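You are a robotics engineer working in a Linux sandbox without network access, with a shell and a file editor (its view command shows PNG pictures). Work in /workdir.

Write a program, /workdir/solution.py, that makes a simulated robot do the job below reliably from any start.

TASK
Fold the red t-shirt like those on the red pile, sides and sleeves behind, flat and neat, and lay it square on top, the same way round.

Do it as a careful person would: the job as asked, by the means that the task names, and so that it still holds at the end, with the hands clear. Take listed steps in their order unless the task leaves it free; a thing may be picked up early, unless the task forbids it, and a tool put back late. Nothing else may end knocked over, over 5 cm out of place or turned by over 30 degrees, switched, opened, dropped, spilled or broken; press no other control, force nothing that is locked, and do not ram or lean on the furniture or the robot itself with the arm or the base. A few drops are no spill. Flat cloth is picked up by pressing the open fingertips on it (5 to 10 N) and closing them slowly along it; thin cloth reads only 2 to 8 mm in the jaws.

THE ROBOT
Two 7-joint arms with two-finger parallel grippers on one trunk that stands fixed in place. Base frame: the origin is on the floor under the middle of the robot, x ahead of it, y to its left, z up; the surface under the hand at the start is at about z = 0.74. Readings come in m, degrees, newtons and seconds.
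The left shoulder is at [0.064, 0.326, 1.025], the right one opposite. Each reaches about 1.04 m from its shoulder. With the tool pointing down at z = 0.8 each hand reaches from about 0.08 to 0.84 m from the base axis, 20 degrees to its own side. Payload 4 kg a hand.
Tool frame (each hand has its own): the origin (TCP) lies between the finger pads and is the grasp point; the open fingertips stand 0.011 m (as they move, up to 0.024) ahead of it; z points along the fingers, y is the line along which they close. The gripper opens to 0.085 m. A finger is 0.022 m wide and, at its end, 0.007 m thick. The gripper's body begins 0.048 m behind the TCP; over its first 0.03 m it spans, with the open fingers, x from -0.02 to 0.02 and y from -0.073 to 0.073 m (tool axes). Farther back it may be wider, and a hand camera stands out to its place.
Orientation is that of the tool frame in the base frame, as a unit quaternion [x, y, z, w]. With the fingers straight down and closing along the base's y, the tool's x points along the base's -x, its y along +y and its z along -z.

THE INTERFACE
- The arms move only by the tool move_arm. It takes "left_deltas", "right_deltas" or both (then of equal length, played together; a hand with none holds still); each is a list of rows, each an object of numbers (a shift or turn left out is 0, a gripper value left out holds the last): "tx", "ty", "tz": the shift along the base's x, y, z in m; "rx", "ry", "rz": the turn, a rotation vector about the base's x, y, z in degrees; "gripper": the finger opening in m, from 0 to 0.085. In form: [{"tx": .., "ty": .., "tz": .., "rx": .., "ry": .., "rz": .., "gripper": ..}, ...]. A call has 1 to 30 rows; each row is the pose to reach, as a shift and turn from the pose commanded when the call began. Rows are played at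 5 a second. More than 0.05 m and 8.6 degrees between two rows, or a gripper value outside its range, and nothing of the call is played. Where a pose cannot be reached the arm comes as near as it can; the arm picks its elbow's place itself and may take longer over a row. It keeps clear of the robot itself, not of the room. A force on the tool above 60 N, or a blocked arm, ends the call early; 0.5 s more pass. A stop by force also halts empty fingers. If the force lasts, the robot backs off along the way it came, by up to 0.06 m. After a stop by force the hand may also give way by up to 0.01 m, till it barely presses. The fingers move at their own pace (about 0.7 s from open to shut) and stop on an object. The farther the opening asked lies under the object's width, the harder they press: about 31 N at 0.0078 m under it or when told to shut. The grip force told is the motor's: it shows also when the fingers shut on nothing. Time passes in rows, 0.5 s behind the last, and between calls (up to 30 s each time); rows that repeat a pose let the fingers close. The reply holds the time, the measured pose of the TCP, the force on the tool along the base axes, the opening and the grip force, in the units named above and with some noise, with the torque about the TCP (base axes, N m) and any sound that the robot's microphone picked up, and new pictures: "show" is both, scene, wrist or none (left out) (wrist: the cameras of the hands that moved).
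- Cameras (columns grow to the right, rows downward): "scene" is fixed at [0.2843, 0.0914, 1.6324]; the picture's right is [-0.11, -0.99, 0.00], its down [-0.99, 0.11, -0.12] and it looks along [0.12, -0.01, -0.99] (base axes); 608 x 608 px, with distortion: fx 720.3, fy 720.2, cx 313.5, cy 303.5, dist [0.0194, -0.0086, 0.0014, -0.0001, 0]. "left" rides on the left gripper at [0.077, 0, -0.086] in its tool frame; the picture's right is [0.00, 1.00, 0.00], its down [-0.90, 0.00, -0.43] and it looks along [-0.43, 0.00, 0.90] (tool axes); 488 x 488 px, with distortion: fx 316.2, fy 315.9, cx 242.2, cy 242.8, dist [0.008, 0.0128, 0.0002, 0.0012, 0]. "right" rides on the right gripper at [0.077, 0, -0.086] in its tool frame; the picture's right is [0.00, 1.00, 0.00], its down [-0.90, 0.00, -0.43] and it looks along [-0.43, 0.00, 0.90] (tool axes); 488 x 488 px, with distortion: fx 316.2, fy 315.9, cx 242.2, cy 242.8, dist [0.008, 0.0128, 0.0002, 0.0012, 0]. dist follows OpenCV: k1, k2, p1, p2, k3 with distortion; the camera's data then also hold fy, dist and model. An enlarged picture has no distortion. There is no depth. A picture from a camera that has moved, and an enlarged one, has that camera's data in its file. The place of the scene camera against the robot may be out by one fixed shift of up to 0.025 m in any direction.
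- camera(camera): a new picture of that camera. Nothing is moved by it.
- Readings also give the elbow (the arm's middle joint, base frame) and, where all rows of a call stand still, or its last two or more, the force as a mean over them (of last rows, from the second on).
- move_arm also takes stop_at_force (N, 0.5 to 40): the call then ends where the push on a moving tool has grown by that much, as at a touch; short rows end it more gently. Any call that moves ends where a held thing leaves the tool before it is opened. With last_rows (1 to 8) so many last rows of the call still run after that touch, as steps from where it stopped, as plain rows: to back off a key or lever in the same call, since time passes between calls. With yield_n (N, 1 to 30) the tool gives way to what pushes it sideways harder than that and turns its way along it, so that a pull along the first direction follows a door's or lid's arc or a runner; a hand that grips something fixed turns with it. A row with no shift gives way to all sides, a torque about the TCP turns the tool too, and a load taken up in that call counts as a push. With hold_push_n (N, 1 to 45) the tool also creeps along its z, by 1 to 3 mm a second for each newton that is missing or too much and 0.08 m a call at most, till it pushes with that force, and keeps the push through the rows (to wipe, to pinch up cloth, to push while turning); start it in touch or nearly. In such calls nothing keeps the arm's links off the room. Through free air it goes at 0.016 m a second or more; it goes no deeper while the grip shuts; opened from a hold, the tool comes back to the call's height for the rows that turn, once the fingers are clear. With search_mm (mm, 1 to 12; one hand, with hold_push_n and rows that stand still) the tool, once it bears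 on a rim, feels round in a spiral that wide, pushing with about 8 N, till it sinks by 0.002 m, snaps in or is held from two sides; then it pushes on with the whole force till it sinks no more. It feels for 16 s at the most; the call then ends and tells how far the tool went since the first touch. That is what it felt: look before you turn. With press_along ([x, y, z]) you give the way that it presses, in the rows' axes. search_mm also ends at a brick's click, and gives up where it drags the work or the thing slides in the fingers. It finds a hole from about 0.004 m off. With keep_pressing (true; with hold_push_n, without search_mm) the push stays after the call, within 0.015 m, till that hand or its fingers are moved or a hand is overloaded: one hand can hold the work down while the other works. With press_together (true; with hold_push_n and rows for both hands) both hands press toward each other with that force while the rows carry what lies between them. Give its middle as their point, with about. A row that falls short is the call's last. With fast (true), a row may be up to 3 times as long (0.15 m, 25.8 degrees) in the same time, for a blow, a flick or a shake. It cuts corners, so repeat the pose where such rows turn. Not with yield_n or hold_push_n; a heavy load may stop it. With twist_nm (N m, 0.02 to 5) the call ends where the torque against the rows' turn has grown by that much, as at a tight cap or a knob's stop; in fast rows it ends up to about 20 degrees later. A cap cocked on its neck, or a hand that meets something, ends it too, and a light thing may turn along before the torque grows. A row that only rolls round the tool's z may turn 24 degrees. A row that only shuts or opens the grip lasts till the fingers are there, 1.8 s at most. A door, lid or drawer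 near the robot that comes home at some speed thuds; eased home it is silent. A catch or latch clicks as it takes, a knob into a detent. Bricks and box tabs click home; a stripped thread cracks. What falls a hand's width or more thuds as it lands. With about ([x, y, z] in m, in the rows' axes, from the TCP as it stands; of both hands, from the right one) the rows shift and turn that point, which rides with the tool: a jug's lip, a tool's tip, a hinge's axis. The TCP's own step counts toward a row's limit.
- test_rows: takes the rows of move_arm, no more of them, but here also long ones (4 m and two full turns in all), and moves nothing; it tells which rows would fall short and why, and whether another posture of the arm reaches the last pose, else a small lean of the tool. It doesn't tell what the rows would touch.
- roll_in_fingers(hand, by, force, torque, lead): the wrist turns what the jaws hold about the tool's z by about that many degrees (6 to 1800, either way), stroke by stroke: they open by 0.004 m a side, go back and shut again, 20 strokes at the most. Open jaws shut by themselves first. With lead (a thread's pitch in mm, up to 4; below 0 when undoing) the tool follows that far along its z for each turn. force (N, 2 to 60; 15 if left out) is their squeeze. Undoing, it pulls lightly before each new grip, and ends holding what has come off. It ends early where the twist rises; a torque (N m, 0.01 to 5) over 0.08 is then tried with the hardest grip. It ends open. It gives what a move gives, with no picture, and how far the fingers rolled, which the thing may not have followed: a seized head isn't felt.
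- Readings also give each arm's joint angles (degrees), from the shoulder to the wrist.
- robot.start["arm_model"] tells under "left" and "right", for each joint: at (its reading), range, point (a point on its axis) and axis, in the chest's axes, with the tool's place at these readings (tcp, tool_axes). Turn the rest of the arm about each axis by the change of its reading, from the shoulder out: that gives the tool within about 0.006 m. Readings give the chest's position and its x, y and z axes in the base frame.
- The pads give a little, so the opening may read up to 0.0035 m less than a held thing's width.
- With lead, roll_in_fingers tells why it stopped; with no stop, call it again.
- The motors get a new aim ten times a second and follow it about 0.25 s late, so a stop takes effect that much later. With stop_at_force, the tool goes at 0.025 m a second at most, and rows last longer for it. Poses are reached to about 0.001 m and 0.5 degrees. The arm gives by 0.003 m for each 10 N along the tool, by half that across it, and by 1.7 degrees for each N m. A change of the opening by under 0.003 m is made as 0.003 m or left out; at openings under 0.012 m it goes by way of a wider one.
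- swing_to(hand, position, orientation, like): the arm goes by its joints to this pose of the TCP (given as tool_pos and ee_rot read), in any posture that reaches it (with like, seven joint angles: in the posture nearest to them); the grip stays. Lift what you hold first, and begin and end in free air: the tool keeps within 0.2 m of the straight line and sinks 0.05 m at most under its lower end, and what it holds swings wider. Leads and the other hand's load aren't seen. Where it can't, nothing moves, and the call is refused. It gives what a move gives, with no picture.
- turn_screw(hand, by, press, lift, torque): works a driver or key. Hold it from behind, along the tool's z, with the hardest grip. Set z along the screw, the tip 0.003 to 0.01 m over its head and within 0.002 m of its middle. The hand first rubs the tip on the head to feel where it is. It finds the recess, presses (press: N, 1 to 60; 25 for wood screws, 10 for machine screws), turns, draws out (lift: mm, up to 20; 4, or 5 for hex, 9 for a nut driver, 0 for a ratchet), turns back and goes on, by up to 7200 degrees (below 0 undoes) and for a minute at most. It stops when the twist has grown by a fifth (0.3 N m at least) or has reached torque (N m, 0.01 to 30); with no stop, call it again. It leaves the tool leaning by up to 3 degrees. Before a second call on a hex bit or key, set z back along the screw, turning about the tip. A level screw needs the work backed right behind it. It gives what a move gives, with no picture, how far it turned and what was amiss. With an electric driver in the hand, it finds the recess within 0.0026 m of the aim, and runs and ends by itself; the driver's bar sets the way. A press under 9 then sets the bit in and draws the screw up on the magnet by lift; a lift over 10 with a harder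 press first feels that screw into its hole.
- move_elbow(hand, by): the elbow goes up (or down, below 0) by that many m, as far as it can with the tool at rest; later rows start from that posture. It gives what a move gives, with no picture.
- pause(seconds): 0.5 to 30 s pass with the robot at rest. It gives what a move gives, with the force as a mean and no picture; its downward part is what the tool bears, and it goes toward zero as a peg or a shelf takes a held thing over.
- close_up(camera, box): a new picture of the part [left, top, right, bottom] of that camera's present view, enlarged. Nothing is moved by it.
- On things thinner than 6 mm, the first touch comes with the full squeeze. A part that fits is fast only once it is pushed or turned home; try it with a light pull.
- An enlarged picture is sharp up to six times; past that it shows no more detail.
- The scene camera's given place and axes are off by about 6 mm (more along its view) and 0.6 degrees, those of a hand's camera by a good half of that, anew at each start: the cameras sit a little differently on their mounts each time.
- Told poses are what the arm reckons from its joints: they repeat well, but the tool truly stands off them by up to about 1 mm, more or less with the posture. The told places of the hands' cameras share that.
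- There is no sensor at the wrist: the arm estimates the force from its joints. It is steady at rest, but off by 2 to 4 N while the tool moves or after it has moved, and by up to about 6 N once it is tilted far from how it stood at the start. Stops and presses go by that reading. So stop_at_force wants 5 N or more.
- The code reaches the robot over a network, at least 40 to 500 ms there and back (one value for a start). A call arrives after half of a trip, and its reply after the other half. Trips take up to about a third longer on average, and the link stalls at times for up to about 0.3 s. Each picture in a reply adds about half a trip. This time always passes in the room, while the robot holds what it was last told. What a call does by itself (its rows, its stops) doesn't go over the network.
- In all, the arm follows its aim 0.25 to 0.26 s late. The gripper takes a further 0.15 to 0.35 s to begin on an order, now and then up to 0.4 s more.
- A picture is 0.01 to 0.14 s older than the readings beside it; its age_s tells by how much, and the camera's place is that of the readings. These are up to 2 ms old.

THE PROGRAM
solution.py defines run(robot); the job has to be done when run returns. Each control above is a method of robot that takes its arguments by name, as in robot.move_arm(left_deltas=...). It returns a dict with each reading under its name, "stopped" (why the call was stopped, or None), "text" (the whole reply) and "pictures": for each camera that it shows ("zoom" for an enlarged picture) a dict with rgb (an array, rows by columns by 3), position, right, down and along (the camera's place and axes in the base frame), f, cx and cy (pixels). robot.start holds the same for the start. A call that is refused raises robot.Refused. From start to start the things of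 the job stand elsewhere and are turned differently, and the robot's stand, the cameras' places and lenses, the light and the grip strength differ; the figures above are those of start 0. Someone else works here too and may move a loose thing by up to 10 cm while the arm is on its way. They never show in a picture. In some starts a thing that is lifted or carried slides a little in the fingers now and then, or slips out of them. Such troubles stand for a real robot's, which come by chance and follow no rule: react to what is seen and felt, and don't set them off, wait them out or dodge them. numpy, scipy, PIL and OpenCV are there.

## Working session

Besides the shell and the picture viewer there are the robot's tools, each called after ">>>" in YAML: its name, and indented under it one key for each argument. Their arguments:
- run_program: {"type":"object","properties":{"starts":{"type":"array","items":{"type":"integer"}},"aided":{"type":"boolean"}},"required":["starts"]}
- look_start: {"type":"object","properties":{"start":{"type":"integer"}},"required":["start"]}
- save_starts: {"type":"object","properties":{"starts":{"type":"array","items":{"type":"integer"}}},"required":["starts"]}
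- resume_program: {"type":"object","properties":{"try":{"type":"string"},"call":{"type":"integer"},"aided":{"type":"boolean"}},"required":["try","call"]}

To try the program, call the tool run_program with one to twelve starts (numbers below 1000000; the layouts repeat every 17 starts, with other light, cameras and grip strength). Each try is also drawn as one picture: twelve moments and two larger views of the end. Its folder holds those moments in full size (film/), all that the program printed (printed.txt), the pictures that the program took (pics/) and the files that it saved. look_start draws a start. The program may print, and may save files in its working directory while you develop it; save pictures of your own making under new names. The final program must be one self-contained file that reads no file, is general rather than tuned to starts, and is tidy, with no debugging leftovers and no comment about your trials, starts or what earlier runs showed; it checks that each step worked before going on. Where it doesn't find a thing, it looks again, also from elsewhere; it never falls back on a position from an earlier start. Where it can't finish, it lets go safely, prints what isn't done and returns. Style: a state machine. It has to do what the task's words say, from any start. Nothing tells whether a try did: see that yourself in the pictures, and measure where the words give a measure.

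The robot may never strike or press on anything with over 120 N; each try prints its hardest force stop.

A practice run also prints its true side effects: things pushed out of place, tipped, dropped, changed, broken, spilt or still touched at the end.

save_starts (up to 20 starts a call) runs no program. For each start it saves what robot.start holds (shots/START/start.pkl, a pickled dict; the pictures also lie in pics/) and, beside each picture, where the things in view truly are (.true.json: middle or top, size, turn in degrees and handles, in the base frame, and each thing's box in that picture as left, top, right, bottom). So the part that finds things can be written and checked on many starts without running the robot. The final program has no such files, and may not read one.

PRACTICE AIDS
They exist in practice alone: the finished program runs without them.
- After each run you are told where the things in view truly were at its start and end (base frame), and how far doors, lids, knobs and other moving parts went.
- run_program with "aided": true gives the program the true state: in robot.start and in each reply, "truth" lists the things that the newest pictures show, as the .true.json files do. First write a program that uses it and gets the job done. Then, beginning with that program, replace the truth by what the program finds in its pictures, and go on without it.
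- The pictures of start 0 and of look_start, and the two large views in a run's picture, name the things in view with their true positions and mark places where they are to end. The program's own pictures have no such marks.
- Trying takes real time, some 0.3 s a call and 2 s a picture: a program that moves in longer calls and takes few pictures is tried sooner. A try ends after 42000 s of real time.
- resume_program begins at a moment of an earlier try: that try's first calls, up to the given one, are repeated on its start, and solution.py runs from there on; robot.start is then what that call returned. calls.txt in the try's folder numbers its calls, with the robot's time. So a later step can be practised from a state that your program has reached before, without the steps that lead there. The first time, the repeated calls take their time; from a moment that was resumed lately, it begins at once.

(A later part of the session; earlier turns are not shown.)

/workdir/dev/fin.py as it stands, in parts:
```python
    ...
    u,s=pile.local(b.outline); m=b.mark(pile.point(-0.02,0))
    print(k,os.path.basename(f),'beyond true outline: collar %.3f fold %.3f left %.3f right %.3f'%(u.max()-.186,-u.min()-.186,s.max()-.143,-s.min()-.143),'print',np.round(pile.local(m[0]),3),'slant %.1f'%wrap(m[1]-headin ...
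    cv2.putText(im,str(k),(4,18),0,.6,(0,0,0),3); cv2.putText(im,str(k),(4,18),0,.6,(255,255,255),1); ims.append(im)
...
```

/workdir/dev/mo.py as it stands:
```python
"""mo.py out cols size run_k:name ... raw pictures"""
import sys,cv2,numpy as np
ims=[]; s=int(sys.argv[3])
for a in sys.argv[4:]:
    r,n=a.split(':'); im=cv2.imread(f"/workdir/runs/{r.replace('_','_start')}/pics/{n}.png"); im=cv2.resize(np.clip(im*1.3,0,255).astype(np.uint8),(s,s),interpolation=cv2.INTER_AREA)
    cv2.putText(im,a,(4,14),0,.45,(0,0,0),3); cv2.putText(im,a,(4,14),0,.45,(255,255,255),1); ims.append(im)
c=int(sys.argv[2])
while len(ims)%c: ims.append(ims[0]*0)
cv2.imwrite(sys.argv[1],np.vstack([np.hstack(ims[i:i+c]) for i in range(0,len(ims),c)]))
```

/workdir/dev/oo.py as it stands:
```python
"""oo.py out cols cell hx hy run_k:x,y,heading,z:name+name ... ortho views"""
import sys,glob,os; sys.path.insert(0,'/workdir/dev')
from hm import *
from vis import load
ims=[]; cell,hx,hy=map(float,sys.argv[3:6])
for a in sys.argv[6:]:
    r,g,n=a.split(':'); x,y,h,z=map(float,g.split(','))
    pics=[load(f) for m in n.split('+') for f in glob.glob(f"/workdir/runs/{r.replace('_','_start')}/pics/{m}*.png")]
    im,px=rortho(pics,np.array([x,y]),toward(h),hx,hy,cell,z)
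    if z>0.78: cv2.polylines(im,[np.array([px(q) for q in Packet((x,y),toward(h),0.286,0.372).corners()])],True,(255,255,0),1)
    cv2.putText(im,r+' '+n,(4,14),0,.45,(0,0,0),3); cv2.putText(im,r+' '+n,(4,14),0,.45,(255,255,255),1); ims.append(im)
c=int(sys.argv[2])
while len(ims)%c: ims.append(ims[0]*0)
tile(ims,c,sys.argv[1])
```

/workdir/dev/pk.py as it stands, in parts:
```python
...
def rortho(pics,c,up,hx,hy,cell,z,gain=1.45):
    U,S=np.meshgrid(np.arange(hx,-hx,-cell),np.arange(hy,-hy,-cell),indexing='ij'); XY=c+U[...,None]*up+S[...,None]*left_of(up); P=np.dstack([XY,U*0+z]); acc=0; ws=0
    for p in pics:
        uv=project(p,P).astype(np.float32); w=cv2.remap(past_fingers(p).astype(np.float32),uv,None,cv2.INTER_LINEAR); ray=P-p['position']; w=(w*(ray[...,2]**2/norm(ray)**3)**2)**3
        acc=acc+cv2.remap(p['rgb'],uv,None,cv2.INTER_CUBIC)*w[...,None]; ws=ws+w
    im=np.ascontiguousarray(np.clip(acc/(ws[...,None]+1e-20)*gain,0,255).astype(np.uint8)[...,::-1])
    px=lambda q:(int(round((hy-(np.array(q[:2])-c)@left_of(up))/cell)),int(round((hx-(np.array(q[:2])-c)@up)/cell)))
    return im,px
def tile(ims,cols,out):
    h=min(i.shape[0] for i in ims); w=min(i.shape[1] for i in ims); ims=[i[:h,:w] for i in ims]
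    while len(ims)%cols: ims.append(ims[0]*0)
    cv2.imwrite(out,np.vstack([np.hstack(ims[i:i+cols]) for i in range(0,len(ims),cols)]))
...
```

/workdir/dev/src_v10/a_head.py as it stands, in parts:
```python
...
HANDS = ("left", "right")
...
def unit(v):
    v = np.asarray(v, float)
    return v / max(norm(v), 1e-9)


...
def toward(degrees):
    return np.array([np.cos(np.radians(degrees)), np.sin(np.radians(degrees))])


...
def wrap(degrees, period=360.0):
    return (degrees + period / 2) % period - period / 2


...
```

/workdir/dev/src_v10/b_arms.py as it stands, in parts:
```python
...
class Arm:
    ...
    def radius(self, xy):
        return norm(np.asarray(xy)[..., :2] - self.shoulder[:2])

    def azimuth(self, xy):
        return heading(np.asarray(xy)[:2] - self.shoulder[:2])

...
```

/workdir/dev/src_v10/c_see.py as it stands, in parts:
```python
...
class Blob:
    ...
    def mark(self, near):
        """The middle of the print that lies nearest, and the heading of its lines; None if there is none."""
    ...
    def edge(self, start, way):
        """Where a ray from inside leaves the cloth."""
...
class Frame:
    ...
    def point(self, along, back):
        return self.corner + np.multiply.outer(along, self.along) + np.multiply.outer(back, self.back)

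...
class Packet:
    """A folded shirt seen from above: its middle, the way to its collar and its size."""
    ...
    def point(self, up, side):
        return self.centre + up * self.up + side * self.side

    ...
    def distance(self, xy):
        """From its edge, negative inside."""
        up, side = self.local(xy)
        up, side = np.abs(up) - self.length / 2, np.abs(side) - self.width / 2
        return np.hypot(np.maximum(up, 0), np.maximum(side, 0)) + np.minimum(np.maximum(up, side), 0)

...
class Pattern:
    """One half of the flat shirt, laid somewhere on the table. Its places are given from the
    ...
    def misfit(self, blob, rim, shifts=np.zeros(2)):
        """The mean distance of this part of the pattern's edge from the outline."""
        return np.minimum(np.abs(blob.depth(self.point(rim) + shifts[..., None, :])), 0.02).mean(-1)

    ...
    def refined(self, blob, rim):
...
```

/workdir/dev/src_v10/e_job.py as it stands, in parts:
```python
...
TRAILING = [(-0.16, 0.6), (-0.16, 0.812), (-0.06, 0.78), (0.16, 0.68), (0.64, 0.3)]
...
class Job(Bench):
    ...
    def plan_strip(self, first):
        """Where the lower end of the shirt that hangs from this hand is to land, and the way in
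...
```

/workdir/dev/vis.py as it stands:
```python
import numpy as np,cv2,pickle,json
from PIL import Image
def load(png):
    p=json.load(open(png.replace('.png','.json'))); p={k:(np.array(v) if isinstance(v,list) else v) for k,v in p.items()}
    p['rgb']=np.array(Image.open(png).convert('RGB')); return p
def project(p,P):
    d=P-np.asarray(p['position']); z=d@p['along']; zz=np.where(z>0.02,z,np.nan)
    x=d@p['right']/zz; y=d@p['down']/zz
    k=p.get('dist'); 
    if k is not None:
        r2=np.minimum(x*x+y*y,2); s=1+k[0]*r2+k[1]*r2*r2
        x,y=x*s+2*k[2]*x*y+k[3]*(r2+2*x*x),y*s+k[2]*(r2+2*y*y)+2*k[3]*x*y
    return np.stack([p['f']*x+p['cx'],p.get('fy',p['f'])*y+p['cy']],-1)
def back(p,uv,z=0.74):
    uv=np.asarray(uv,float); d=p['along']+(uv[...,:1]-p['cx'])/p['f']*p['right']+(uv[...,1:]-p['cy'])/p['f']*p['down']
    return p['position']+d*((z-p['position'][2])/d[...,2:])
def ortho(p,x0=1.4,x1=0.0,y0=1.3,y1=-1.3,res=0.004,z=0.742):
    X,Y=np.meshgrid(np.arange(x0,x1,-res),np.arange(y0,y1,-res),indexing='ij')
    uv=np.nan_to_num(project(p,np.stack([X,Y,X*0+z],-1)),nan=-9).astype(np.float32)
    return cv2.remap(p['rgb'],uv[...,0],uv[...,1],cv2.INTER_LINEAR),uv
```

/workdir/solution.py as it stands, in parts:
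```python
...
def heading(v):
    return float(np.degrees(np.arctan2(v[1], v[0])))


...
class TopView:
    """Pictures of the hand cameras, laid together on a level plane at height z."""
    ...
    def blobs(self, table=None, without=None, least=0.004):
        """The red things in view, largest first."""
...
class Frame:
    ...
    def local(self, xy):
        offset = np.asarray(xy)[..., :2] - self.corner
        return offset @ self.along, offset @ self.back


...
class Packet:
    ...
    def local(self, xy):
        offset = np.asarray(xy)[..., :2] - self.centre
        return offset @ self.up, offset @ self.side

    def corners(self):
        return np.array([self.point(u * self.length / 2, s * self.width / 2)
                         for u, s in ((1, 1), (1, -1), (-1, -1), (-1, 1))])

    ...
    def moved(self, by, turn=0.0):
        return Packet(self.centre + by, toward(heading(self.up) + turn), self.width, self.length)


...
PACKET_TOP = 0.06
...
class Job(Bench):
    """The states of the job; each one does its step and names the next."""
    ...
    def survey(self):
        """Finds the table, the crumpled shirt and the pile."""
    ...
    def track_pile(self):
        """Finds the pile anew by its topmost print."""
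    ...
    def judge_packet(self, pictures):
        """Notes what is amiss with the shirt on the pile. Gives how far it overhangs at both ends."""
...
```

View /workdir/o.png

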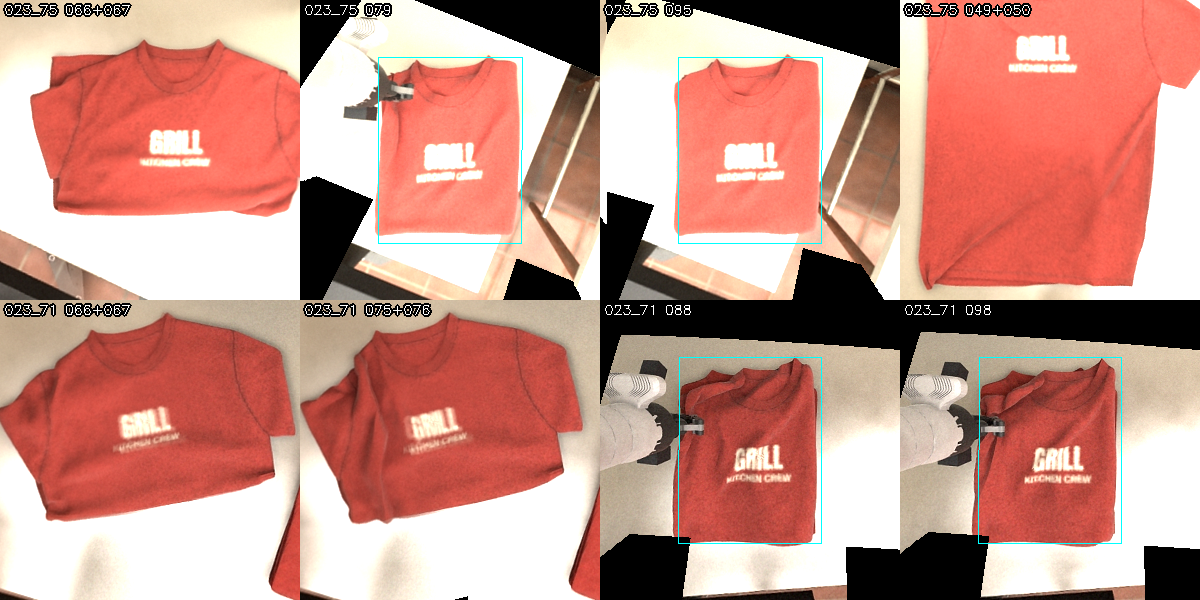

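```bash
cd /workdir; cat > dev/rp.py <<'E'
"""rebuilds the program's view of a finished try from its pictures"""
import sys,glob,pickle,os; sys.path.insert(0,'/workdir/dev')
exec(open('/workdir/solution.py').read())
from vis import load
class R: start=pickle.load(open('/workdir/shots/0/start.pkl','rb'))
def pics(k,*ns,run='023'): return [load(f) for n in ns for f in sorted(glob.glob(f'/workdir/runs/{run}_start{k}/pics/{n:03d}_*.png')) if 'scene' not in f]
def nums(k,run='023'): return sorted({int(os.path.basename(f)[:3]) for f in glob.glob(f'/workdir/runs/{run}_start{k}/pics/*.png')})[1:]
def job(k,run='023'):
    j=Job(R); ns=nums(k,run); used=[ns.pop(0),ns.pop(0)]
    j.scan=lambda: pics(k,*used,run=run)
    def look(t,*a,**kw):
        n=ns.pop(0); return [p for p,f in zip(pics(k,n,run=run),[f for f in sorted(glob.glob(f'/workdir/runs/{run}_start{k}/pics/{n:03d}_*.png'))]) if any(h in os.path.basename(f) for h in t)]
    j.look=look; j.survey(); j.ns=ns
    return j
E
cat > /tmp/a.py <<'E'
exec(open('/workdir/dev/rp.py').read())
j=job(75); print(j.table.corner,heading(j.table.back),j.table.length,j.pile.centre,j.ns[:6])
j.pile=j.pile.moved([0,-0.27]); j.ns[:]=[14]; 
j.look=lambda t,*a,**kw: pics(75,14)[1:]; j.track_pile(); print(j.pile.centre)
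j.look=lambda t,*a,**kw: pics(75,64)[1:]; j.track_pile(); print(j.pile.centre,heading(j.pile.up), j.table.local(j.pile.corners())[0])
ims=[]
for n in (79,95):
    p=pics(75,n)[-1:]; print(j.judge_packet(p),j.fault)
    v=TopView(p,j.level+PACKET_TOP-0.008,j.pile.centre-0.35,j.pile.centre+0.35,0.002); b=v.blobs(j.table)[0]
    u,s=j.pile.local(b.outline); print(u.max(),u.min(),s.max(),s.min(),np.median(v.red[b.mask]))
    im=np.clip(np.dstack([v.red*400]*3),0,255).astype(np.uint8); ij=np.round((b.outline-v.low)/v.cell).astype(int); im[ij[:,0],ij[:,1]]=(0,255,0); ims.append(im[::-1,::-1])
cv2.imwrite('/workdir/o2.png',np.hstack(ims))
E
OMP_NUM_THREADS=1 python3 /tmp/a.py; OMP_NUM_THREADS=1 python3 dev/oo.py o.png 3 0.002 0.42 0.42 023_71:0.6,0.15,0,0.743:032+033 023_71:0.6,0.15,0,0.743:047+048 023_71:0.6,0.15,0,0.746:059+060
```

```text
[0.25859841 1.05331723] -0.25 1.504 [ 0.52210441 -0.01640087] [13, 14, 24, 25, 35, 37]Traceback (most recent call last):
  File "/tmp/a.py", line 4, in <module>
    j.look=lambda t,*a,**kw: pics(75,14)[1:]; j.track_pile(); print(j.pile.centre)
                                              ~~~~~~~~~~~~^^
  File "<string>", line 1162, in track_pile
Missed: no print is in view on the pile
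```

View /workdir/o2.png

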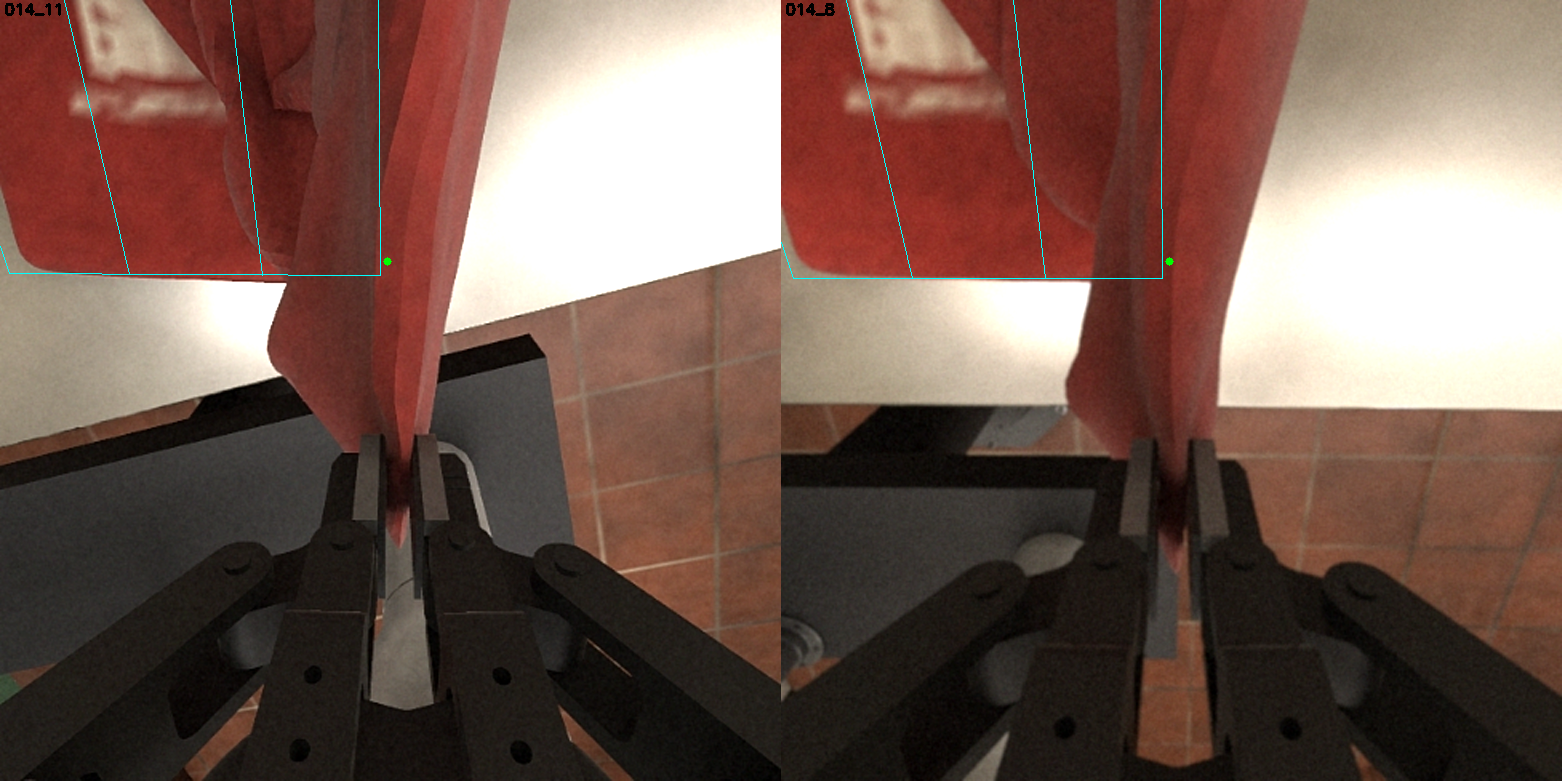

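View /workdir/o.png

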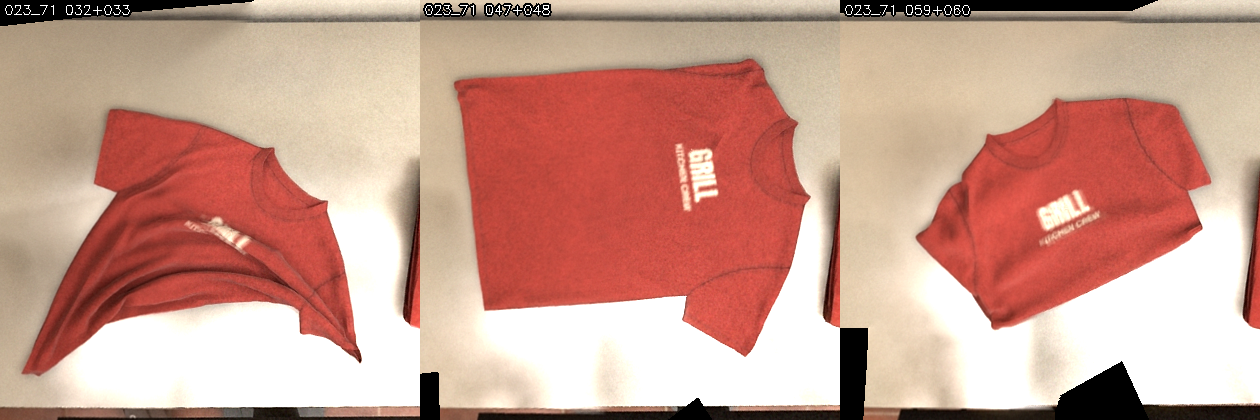

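```bash
cd /workdir; sed -i 's/pics(75,14)\[1:\]/pics(75,13)[1:]/' /tmp/a.py; OMP_NUM_THREADS=1 python3 /tmp/a.py; cat > /tmp/b.py <<'E'
import sys,glob,os; sys.path.insert(0,'/workdir/dev')
from hm import rortho,tile
exec(open('/workdir/dev/rp.py').read())
ims=[]
for k in (63,64,65,67,68,69,70,71,72,73,74,75):
    j=job(k)
    ns=[n for n in j.ns if len(pics(k,n))==2]
    # last pair of two-hand looks before the first lone right picture after the flat shirt
    allns=j.ns; lone=[n for n in allns if len(pics(k,n))==1 and n>45][0]
    prs=[n for n in ns if n<lone]
    sel=[prs[-2:]] if k!=71 else [[66,67],[75,76]]
    for s in sel:
        P=pics(k,*s); v=TopView(P,0.746,(0.1,-0.8),(1.1,0.8),0.003); bl=[b for b in v.blobs(j.table) if b.print_area>0.003]; b=max(bl,key=lambda b:b.points[:,1].max())
        m=b.mark(b.print_points[b.print_points[:,1]>b.print_points[:,1].max()-0.15].mean(0)); up=toward(wrap(m[1]+90-30,180)+30)
        top=Pattern(m[0]-Pattern.PRINT*up,heading(up),1).refined(b,Pattern.COLLAR); neck=top.point((0,Pattern.NECK[1]))
        foot=b.edge(m[0],-up); U=unit(neck-foot)
        pk=Packet((neck+foot)/2,top.up,0.27,0.353)
        hs=[(b.edge(top.point((sd,0.5)),top.up)-neck)@top.up for sd in (0.2,0.149,0.11,-0.11,-0.149,-0.2)]
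        print(k,s,'top edge below neck at',np.round(hs,3),'collar misfit %.4f'%top.misfit(b,Pattern.COLLAR),'print off',np.round([(m[0]-neck)@top.up,(m[0]-neck)@top.out],3),'slant %.1f'%wrap(heading(up)-top.angle))
        im,px=rortho(P,pk.centre,top.up,0.22,0.38,0.0024,0.746)
        cv2.putText(im,f'{k} {s}',(4,14),0,.45,(0,0,0),2); ims.append(im)
while len(ims)%4: ims.append(ims[0]*0)
tile(ims,4,'/workdir/o3.png')
E
OMP_NUM_THREADS=1 python3 /tmp/b.py
```

```text
[0.25859841 1.05331723] -0.25 1.504 [ 0.52210441 -0.01640087] [13, 14, 24, 25, 35, 37]
[ 0.53392302 -0.27377578]
[ 0.53455725 -0.27303027] 21.819726935934117 [1.13415634 1.38368115 1.5161052  1.26658039]
[0.0046212  0.00134315] None
0.18084136623294475 -0.1775633226206899 0.14562574455640398 -0.14262814172131552 0.3842134475706609
[0.00722129 0.05596916] it sticks out over the pile
0.18344145703514192 -0.23218933237242065 0.14741015165945534 -0.22201776085739017 0.3835713416336855
63 [68, 69] top edge below neck at [-0.048 -0.031 -0.018 -0.021 -0.036 -0.051] collar misfit 0.0009 print off [-0.212  0.013] slant -6.1
64 [69, 70] top edge below neck at [-0.034 -0.024 -0.02  -0.02  -0.034 -0.04 ] collar misfit 0.0006 print off [-0.209  0.023] slant -5.5
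65 [66, 67] top edge below neck at [-0.052 -0.036 -0.022 -0.022 -0.037 -0.058] collar misfit 0.0009 print off [-0.217  0.015] slant -5.7
67 [65, 66] top edge below neck at [-0.053 -0.036 -0.022 -0.022 -0.035 -0.06 ] collar misfit 0.0009 print off [-0.211  0.012] slant -2.6
68 [65, 66] top edge below neck at [-0.036 -0.034 -0.019 -0.02  -0.037 -0.047] collar misfit 0.0010 print off [-0.218  0.017] slant -6.3
69 [67, 68] top edge below neck at [-0.057 -0.037 -0.022 -0.022 -0.037 -0.057] collar misfit 0.0008 print off [-0.219  0.01 ] slant -5.7
70 [74, 75] top edge below neck at [-0.029 -0.024 -0.02  -0.021 -0.038 -0.047] collar misfit 0.0008 print off [-0.205  0.023] slant -8.4
71 [66, 67] top edge below neck at [-0.06  -0.039 -0.023 -0.023 -0.041 -0.065] collar misfit 0.0008 print off [-0.212  0.016] slant -4.0
71 [75, 76] top edge below neck at [-0.091 -0.07  -0.028 -0.023 -0.039 -0.061] collar misfit 0.0008 print off [-0.217  0.009] slant -2.0
72 [71, 72] top edge below neck at [-0.044 -0.042 -0.022 -0.022 -0.037 -0.056] collar misfit 0.0010 print off [-0.211  0.018] slant -9.9
73 [62, 64] top edge below neck at [-0.052 -0.042 -0.024 -0.025 -0.039 -0.05 ] collar misfit 0.0009 print off [-0.217  0.019] slant -5.6
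74 [68, 69] top edge below neck at [-0.054 -0.034 -0.02  -0.023 -0.042 -0.069] collar misfit 0.0009 print off [-0.206  0.027] slant -8.2
75 [66, 67] top edge below neck at [-0.026 -0.027 -0.02  -0.022 -0.038 -0.059] collar misfit 0.0008 print off [-0.215  0.015] slant -4.7
```

View /workdir/o2.png

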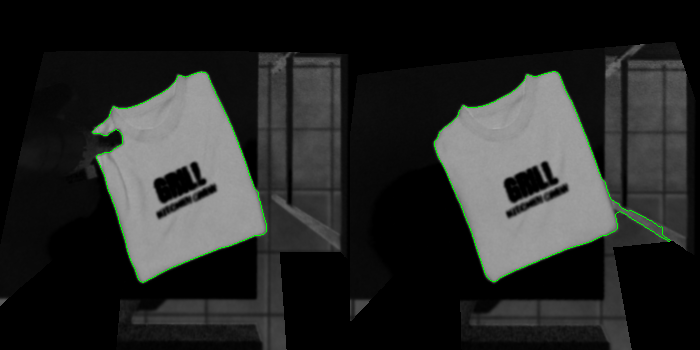

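View /workdir/o3.png

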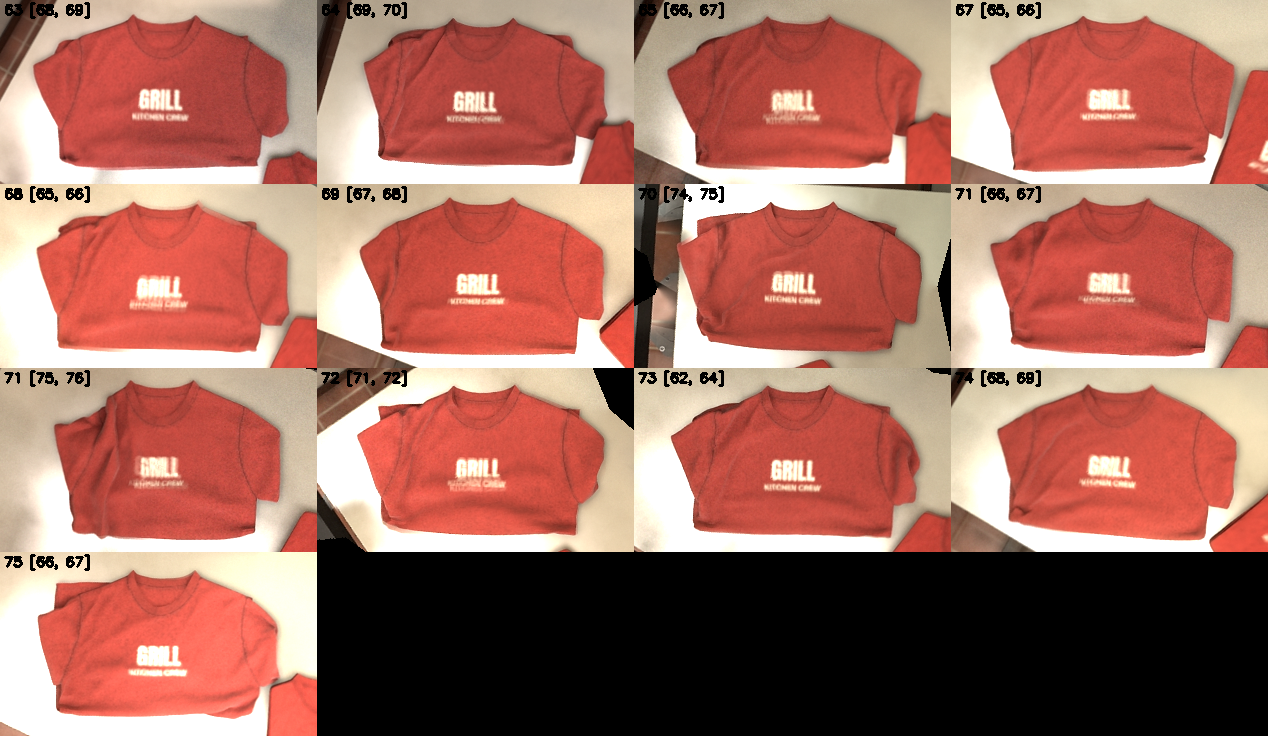

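```bash
cd /workdir; sed -n 42,58p runs/023_start71/calls.txt | tr '\n' ';'; echo; for r in runs/021_start* runs/018_start* runs/016_start*; do [ -f $r/log.txt ] && python3 - $r <<'E'
import sys,re
L=open(sys.argv[1]+'/log.txt').read().split('\n'); out=[]
for i,l in enumerate(L):
    if l.startswith('== take_side_line'):
        j=next((k for k in range(i+1,len(L)) if L[k].startswith('==')),len(L)); seg=L[i:j]
        ws=[re.findall(r'([lr])\[[^\]]*\] w([\d.]+) F\[[^\]]*\] g(\d+)',x) for x in seg]
        ws=[' '.join(f'{h}{w}/{g}' for h,w,g in w_) for w_ in ws if w_ and all(float(w)<20 for h,w,g in w_)]
        out.append(' > '.join(ws)+(' MISS' if 'SETBACK' in seg else ''))
print(sys.argv[1][5:],' || '.join(out))
E
done; cat > /tmp/c.py <<'E'
exec(open('/workdir/dev/rp.py').read())
j=job(75); j.pile=j.pile.moved([0.012,-0.257])
p=pics(75,95)[-1:]
v=TopView(p,j.level+PACKET_TOP-0.008,j.pile.centre-0.35,j.pile.centre+0.35,0.002); b=v.blobs(j.table)[0]
far=b.mask&(j.pile.distance(v.xy)>0.02); print('strip',np.percentile(v.red[far],[50,90,100]))
for th in ('right',):
    for first in HANDS:
        tail,way=j.plan_strip(first); print(first,tail,heading(way),[ (round(float(j.arms[first].radius(tail+r*way)),2),round(float(j.arms[first].azimuth(tail+r*way))),np.round(tail+r*way,2)) for r,h in TRAILING])
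E
OMP_NUM_THREADS=1 python3 /tmp/c.py
```

```text
42 158.5 s move_arm;43 164.4 s move_arm;44 167.3 s move_arm;45 169.3 s move_arm;46 171.1 s move_arm;47 174.4 s move_arm;48 176.3 s move_arm;49 178.2 s move_arm;50 187.0 s move_arm;51 189.0 s move_arm;52 191.7 s move_arm;53 194.1 s move_arm;54 197.4 s move_arm;55 199.2 s move_arm;56 200.9 s move_arm;57 210.2 s move_arm;58 216.4 s move_arm;
021_start51 l9.0/7 r7.0/13
021_start52 l7.5/19 r8.1/9
021_start53 l8.4/22 r7.2/3 > r5.1/4 > r5.1/4 > r4.5/10 > r3.9/32
021_start54 l10.4/20 r7.6/16
021_start55 l6.4/27 r4.8/36
021_start56 l8.3/4 r4.4/33 > l7.1/9 > l6.0/33
021_start57 l8.5/7 r6.8/13
021_start58 l5.2/5 r2.8/39 > l4.0/15 > l3.6/39 MISS || l5.2/39 r2.4/39
021_start59 l8.8/6 r5.2/39 > l7.2/11 > l6.0/39
021_start60 l8.8/33 r6.9/5 > r5.6/12 > r4.8/33
021_start61 l8.4/13 r6.3/5 > r5.6/8 > r4.9/23
021_start62 l7.8/20 r5.9/14
018_start34 l6.7/29 r5.6/28
018_start35 
018_start37 l8.5/7 r6.7/12
018_start38 
018_start39 l7.2/12 r8.4/8
018_start40 l6.5/36 r7.2/10
018_start41 
018_start42 l7.2/14 r7.7/10
018_start46 l8.2/18 r8.2/6 > r7.1/10 > r6.1/24
018_start47 l7.6/16 r7.6/10
018_start48 l7.9/14 r7.2/11
018_start50 l4.9/42 r6.5/12 || l7.6/39 r6.8/16
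016_start1 
016_start10 l7.6/20 r7.6/9
016_start11 l7.3/19 r6.7/10
016_start12 
016_start16 l8.4/28 r5.6/4 > r5.6/4
016_start2 l8.7/8 r6.9/6
016_start3 
016_start4 
016_start5 l6.7/23 r6.7/12
016_start7 
016_start8 l6.8/29 r6.5/16
016_start9 l6.4/23 r4.5/4 > r4.5/4 || l10.9/28 r6.1/6
strip [0.2100581  0.23207854 0.25395873]
left [0.40421186 0.0476723 ] 89.75 [(0.56, -52, array([ 0.4 , -0.11])), (0.56, -52, array([ 0.4 , -0.11])), (0.49, -45, array([ 0.4 , -0.01])), (0.37, -20, array([0.4 , 0.21])), (0.5, 46, array([0.41, 0.69]))]
right [0.49512729 0.2572776 ] -60.25000000000002 [(0.81, 64, array([0.42, 0.4 ])), (0.81, 64, array([0.42, 0.4 ])), (0.76, 58, array([0.47, 0.31])), (0.68, 41, array([0.57, 0.12])), (0.75, 2, array([ 0.81, -0.3 ]))]
```

```bash
cd /workdir; python3 dev/mo.py o.png 5 250 023_75:114_left 023_75:116_left 023_75:116_right 023_75:124_right 023_75:130_right 023_75:144_left 023_75:150_left 023_75:157_right 023_75:163_right 023_75:176_left 023_75:193_left 023_75:213_left 023_75:214_left 023_75:221_right 023_75:222_right; ls runs/023_start75/film; sed -n 100,205p runs/023_start75/calls.txt | sed 's/ s move_arm//; s/ s swing_to/S/' | tr '\n' ';'
```

```text
00_0s.png
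01_32s.png
02_58s.png
03_88s.png
04_133s.png
05_170s.png
06_216s.png
07_273s.png
08_339s.png
09_429s.png
10_548s.png
11_685s.png
100 330.0;101 333.7S;102 339.4;103 341.4;104 342.4S;105 347.2;106 349.9;107 358.8S;108 361.8S;109 363.5;110 365.9;111 368.7;112 371.7;113 373.2;114 385.7;115 387.8;116 390.1;117 392.5;118 394.2;119 397.2;120 402.9;121 407.6;122 410.9;123 413.8;124 418.3S;125 423.9;126 429.4;127 432.1;128 434.3;129 437.9S;130 443.5;131 445.5;132 446.5S;133 451.4;134 454.1;135 463.0S;136 465.9S;137 467.6;138 469.5;139 472.3;140 475.5;141 477.4;142 485.4;143 490.6;144 496.0;145 499.4;146 501.8;147 504.0;148 505.9;149 509.5;150 513.5;151 516.7;152 520.9;153 523.7;154 528.0;155 530.9;156 534.3;157 538.3;158 540.2;159 548.0;160 554.1;161 559.5;162 562.4;163 564.7;164 566.0;165 567.7;166 571.2;167 575.5;168 578.6;169 582.8;170 585.0;171 587.7;172 590.5;173 594.7;174 598.0;175 600.0;176 617.0;177 624.1;178 629.7;179 633.0;180 635.3;181 638.0;182 639.7;183 643.7;184 646.5;185 648.4;186 651.7;187 653.7;188 656.0;189 658.2;190 660.5;191 662.8;192 665.1;193 667.4;194 670.6;195 672.9;196 680.0;197 682.2;198 684.6;
```

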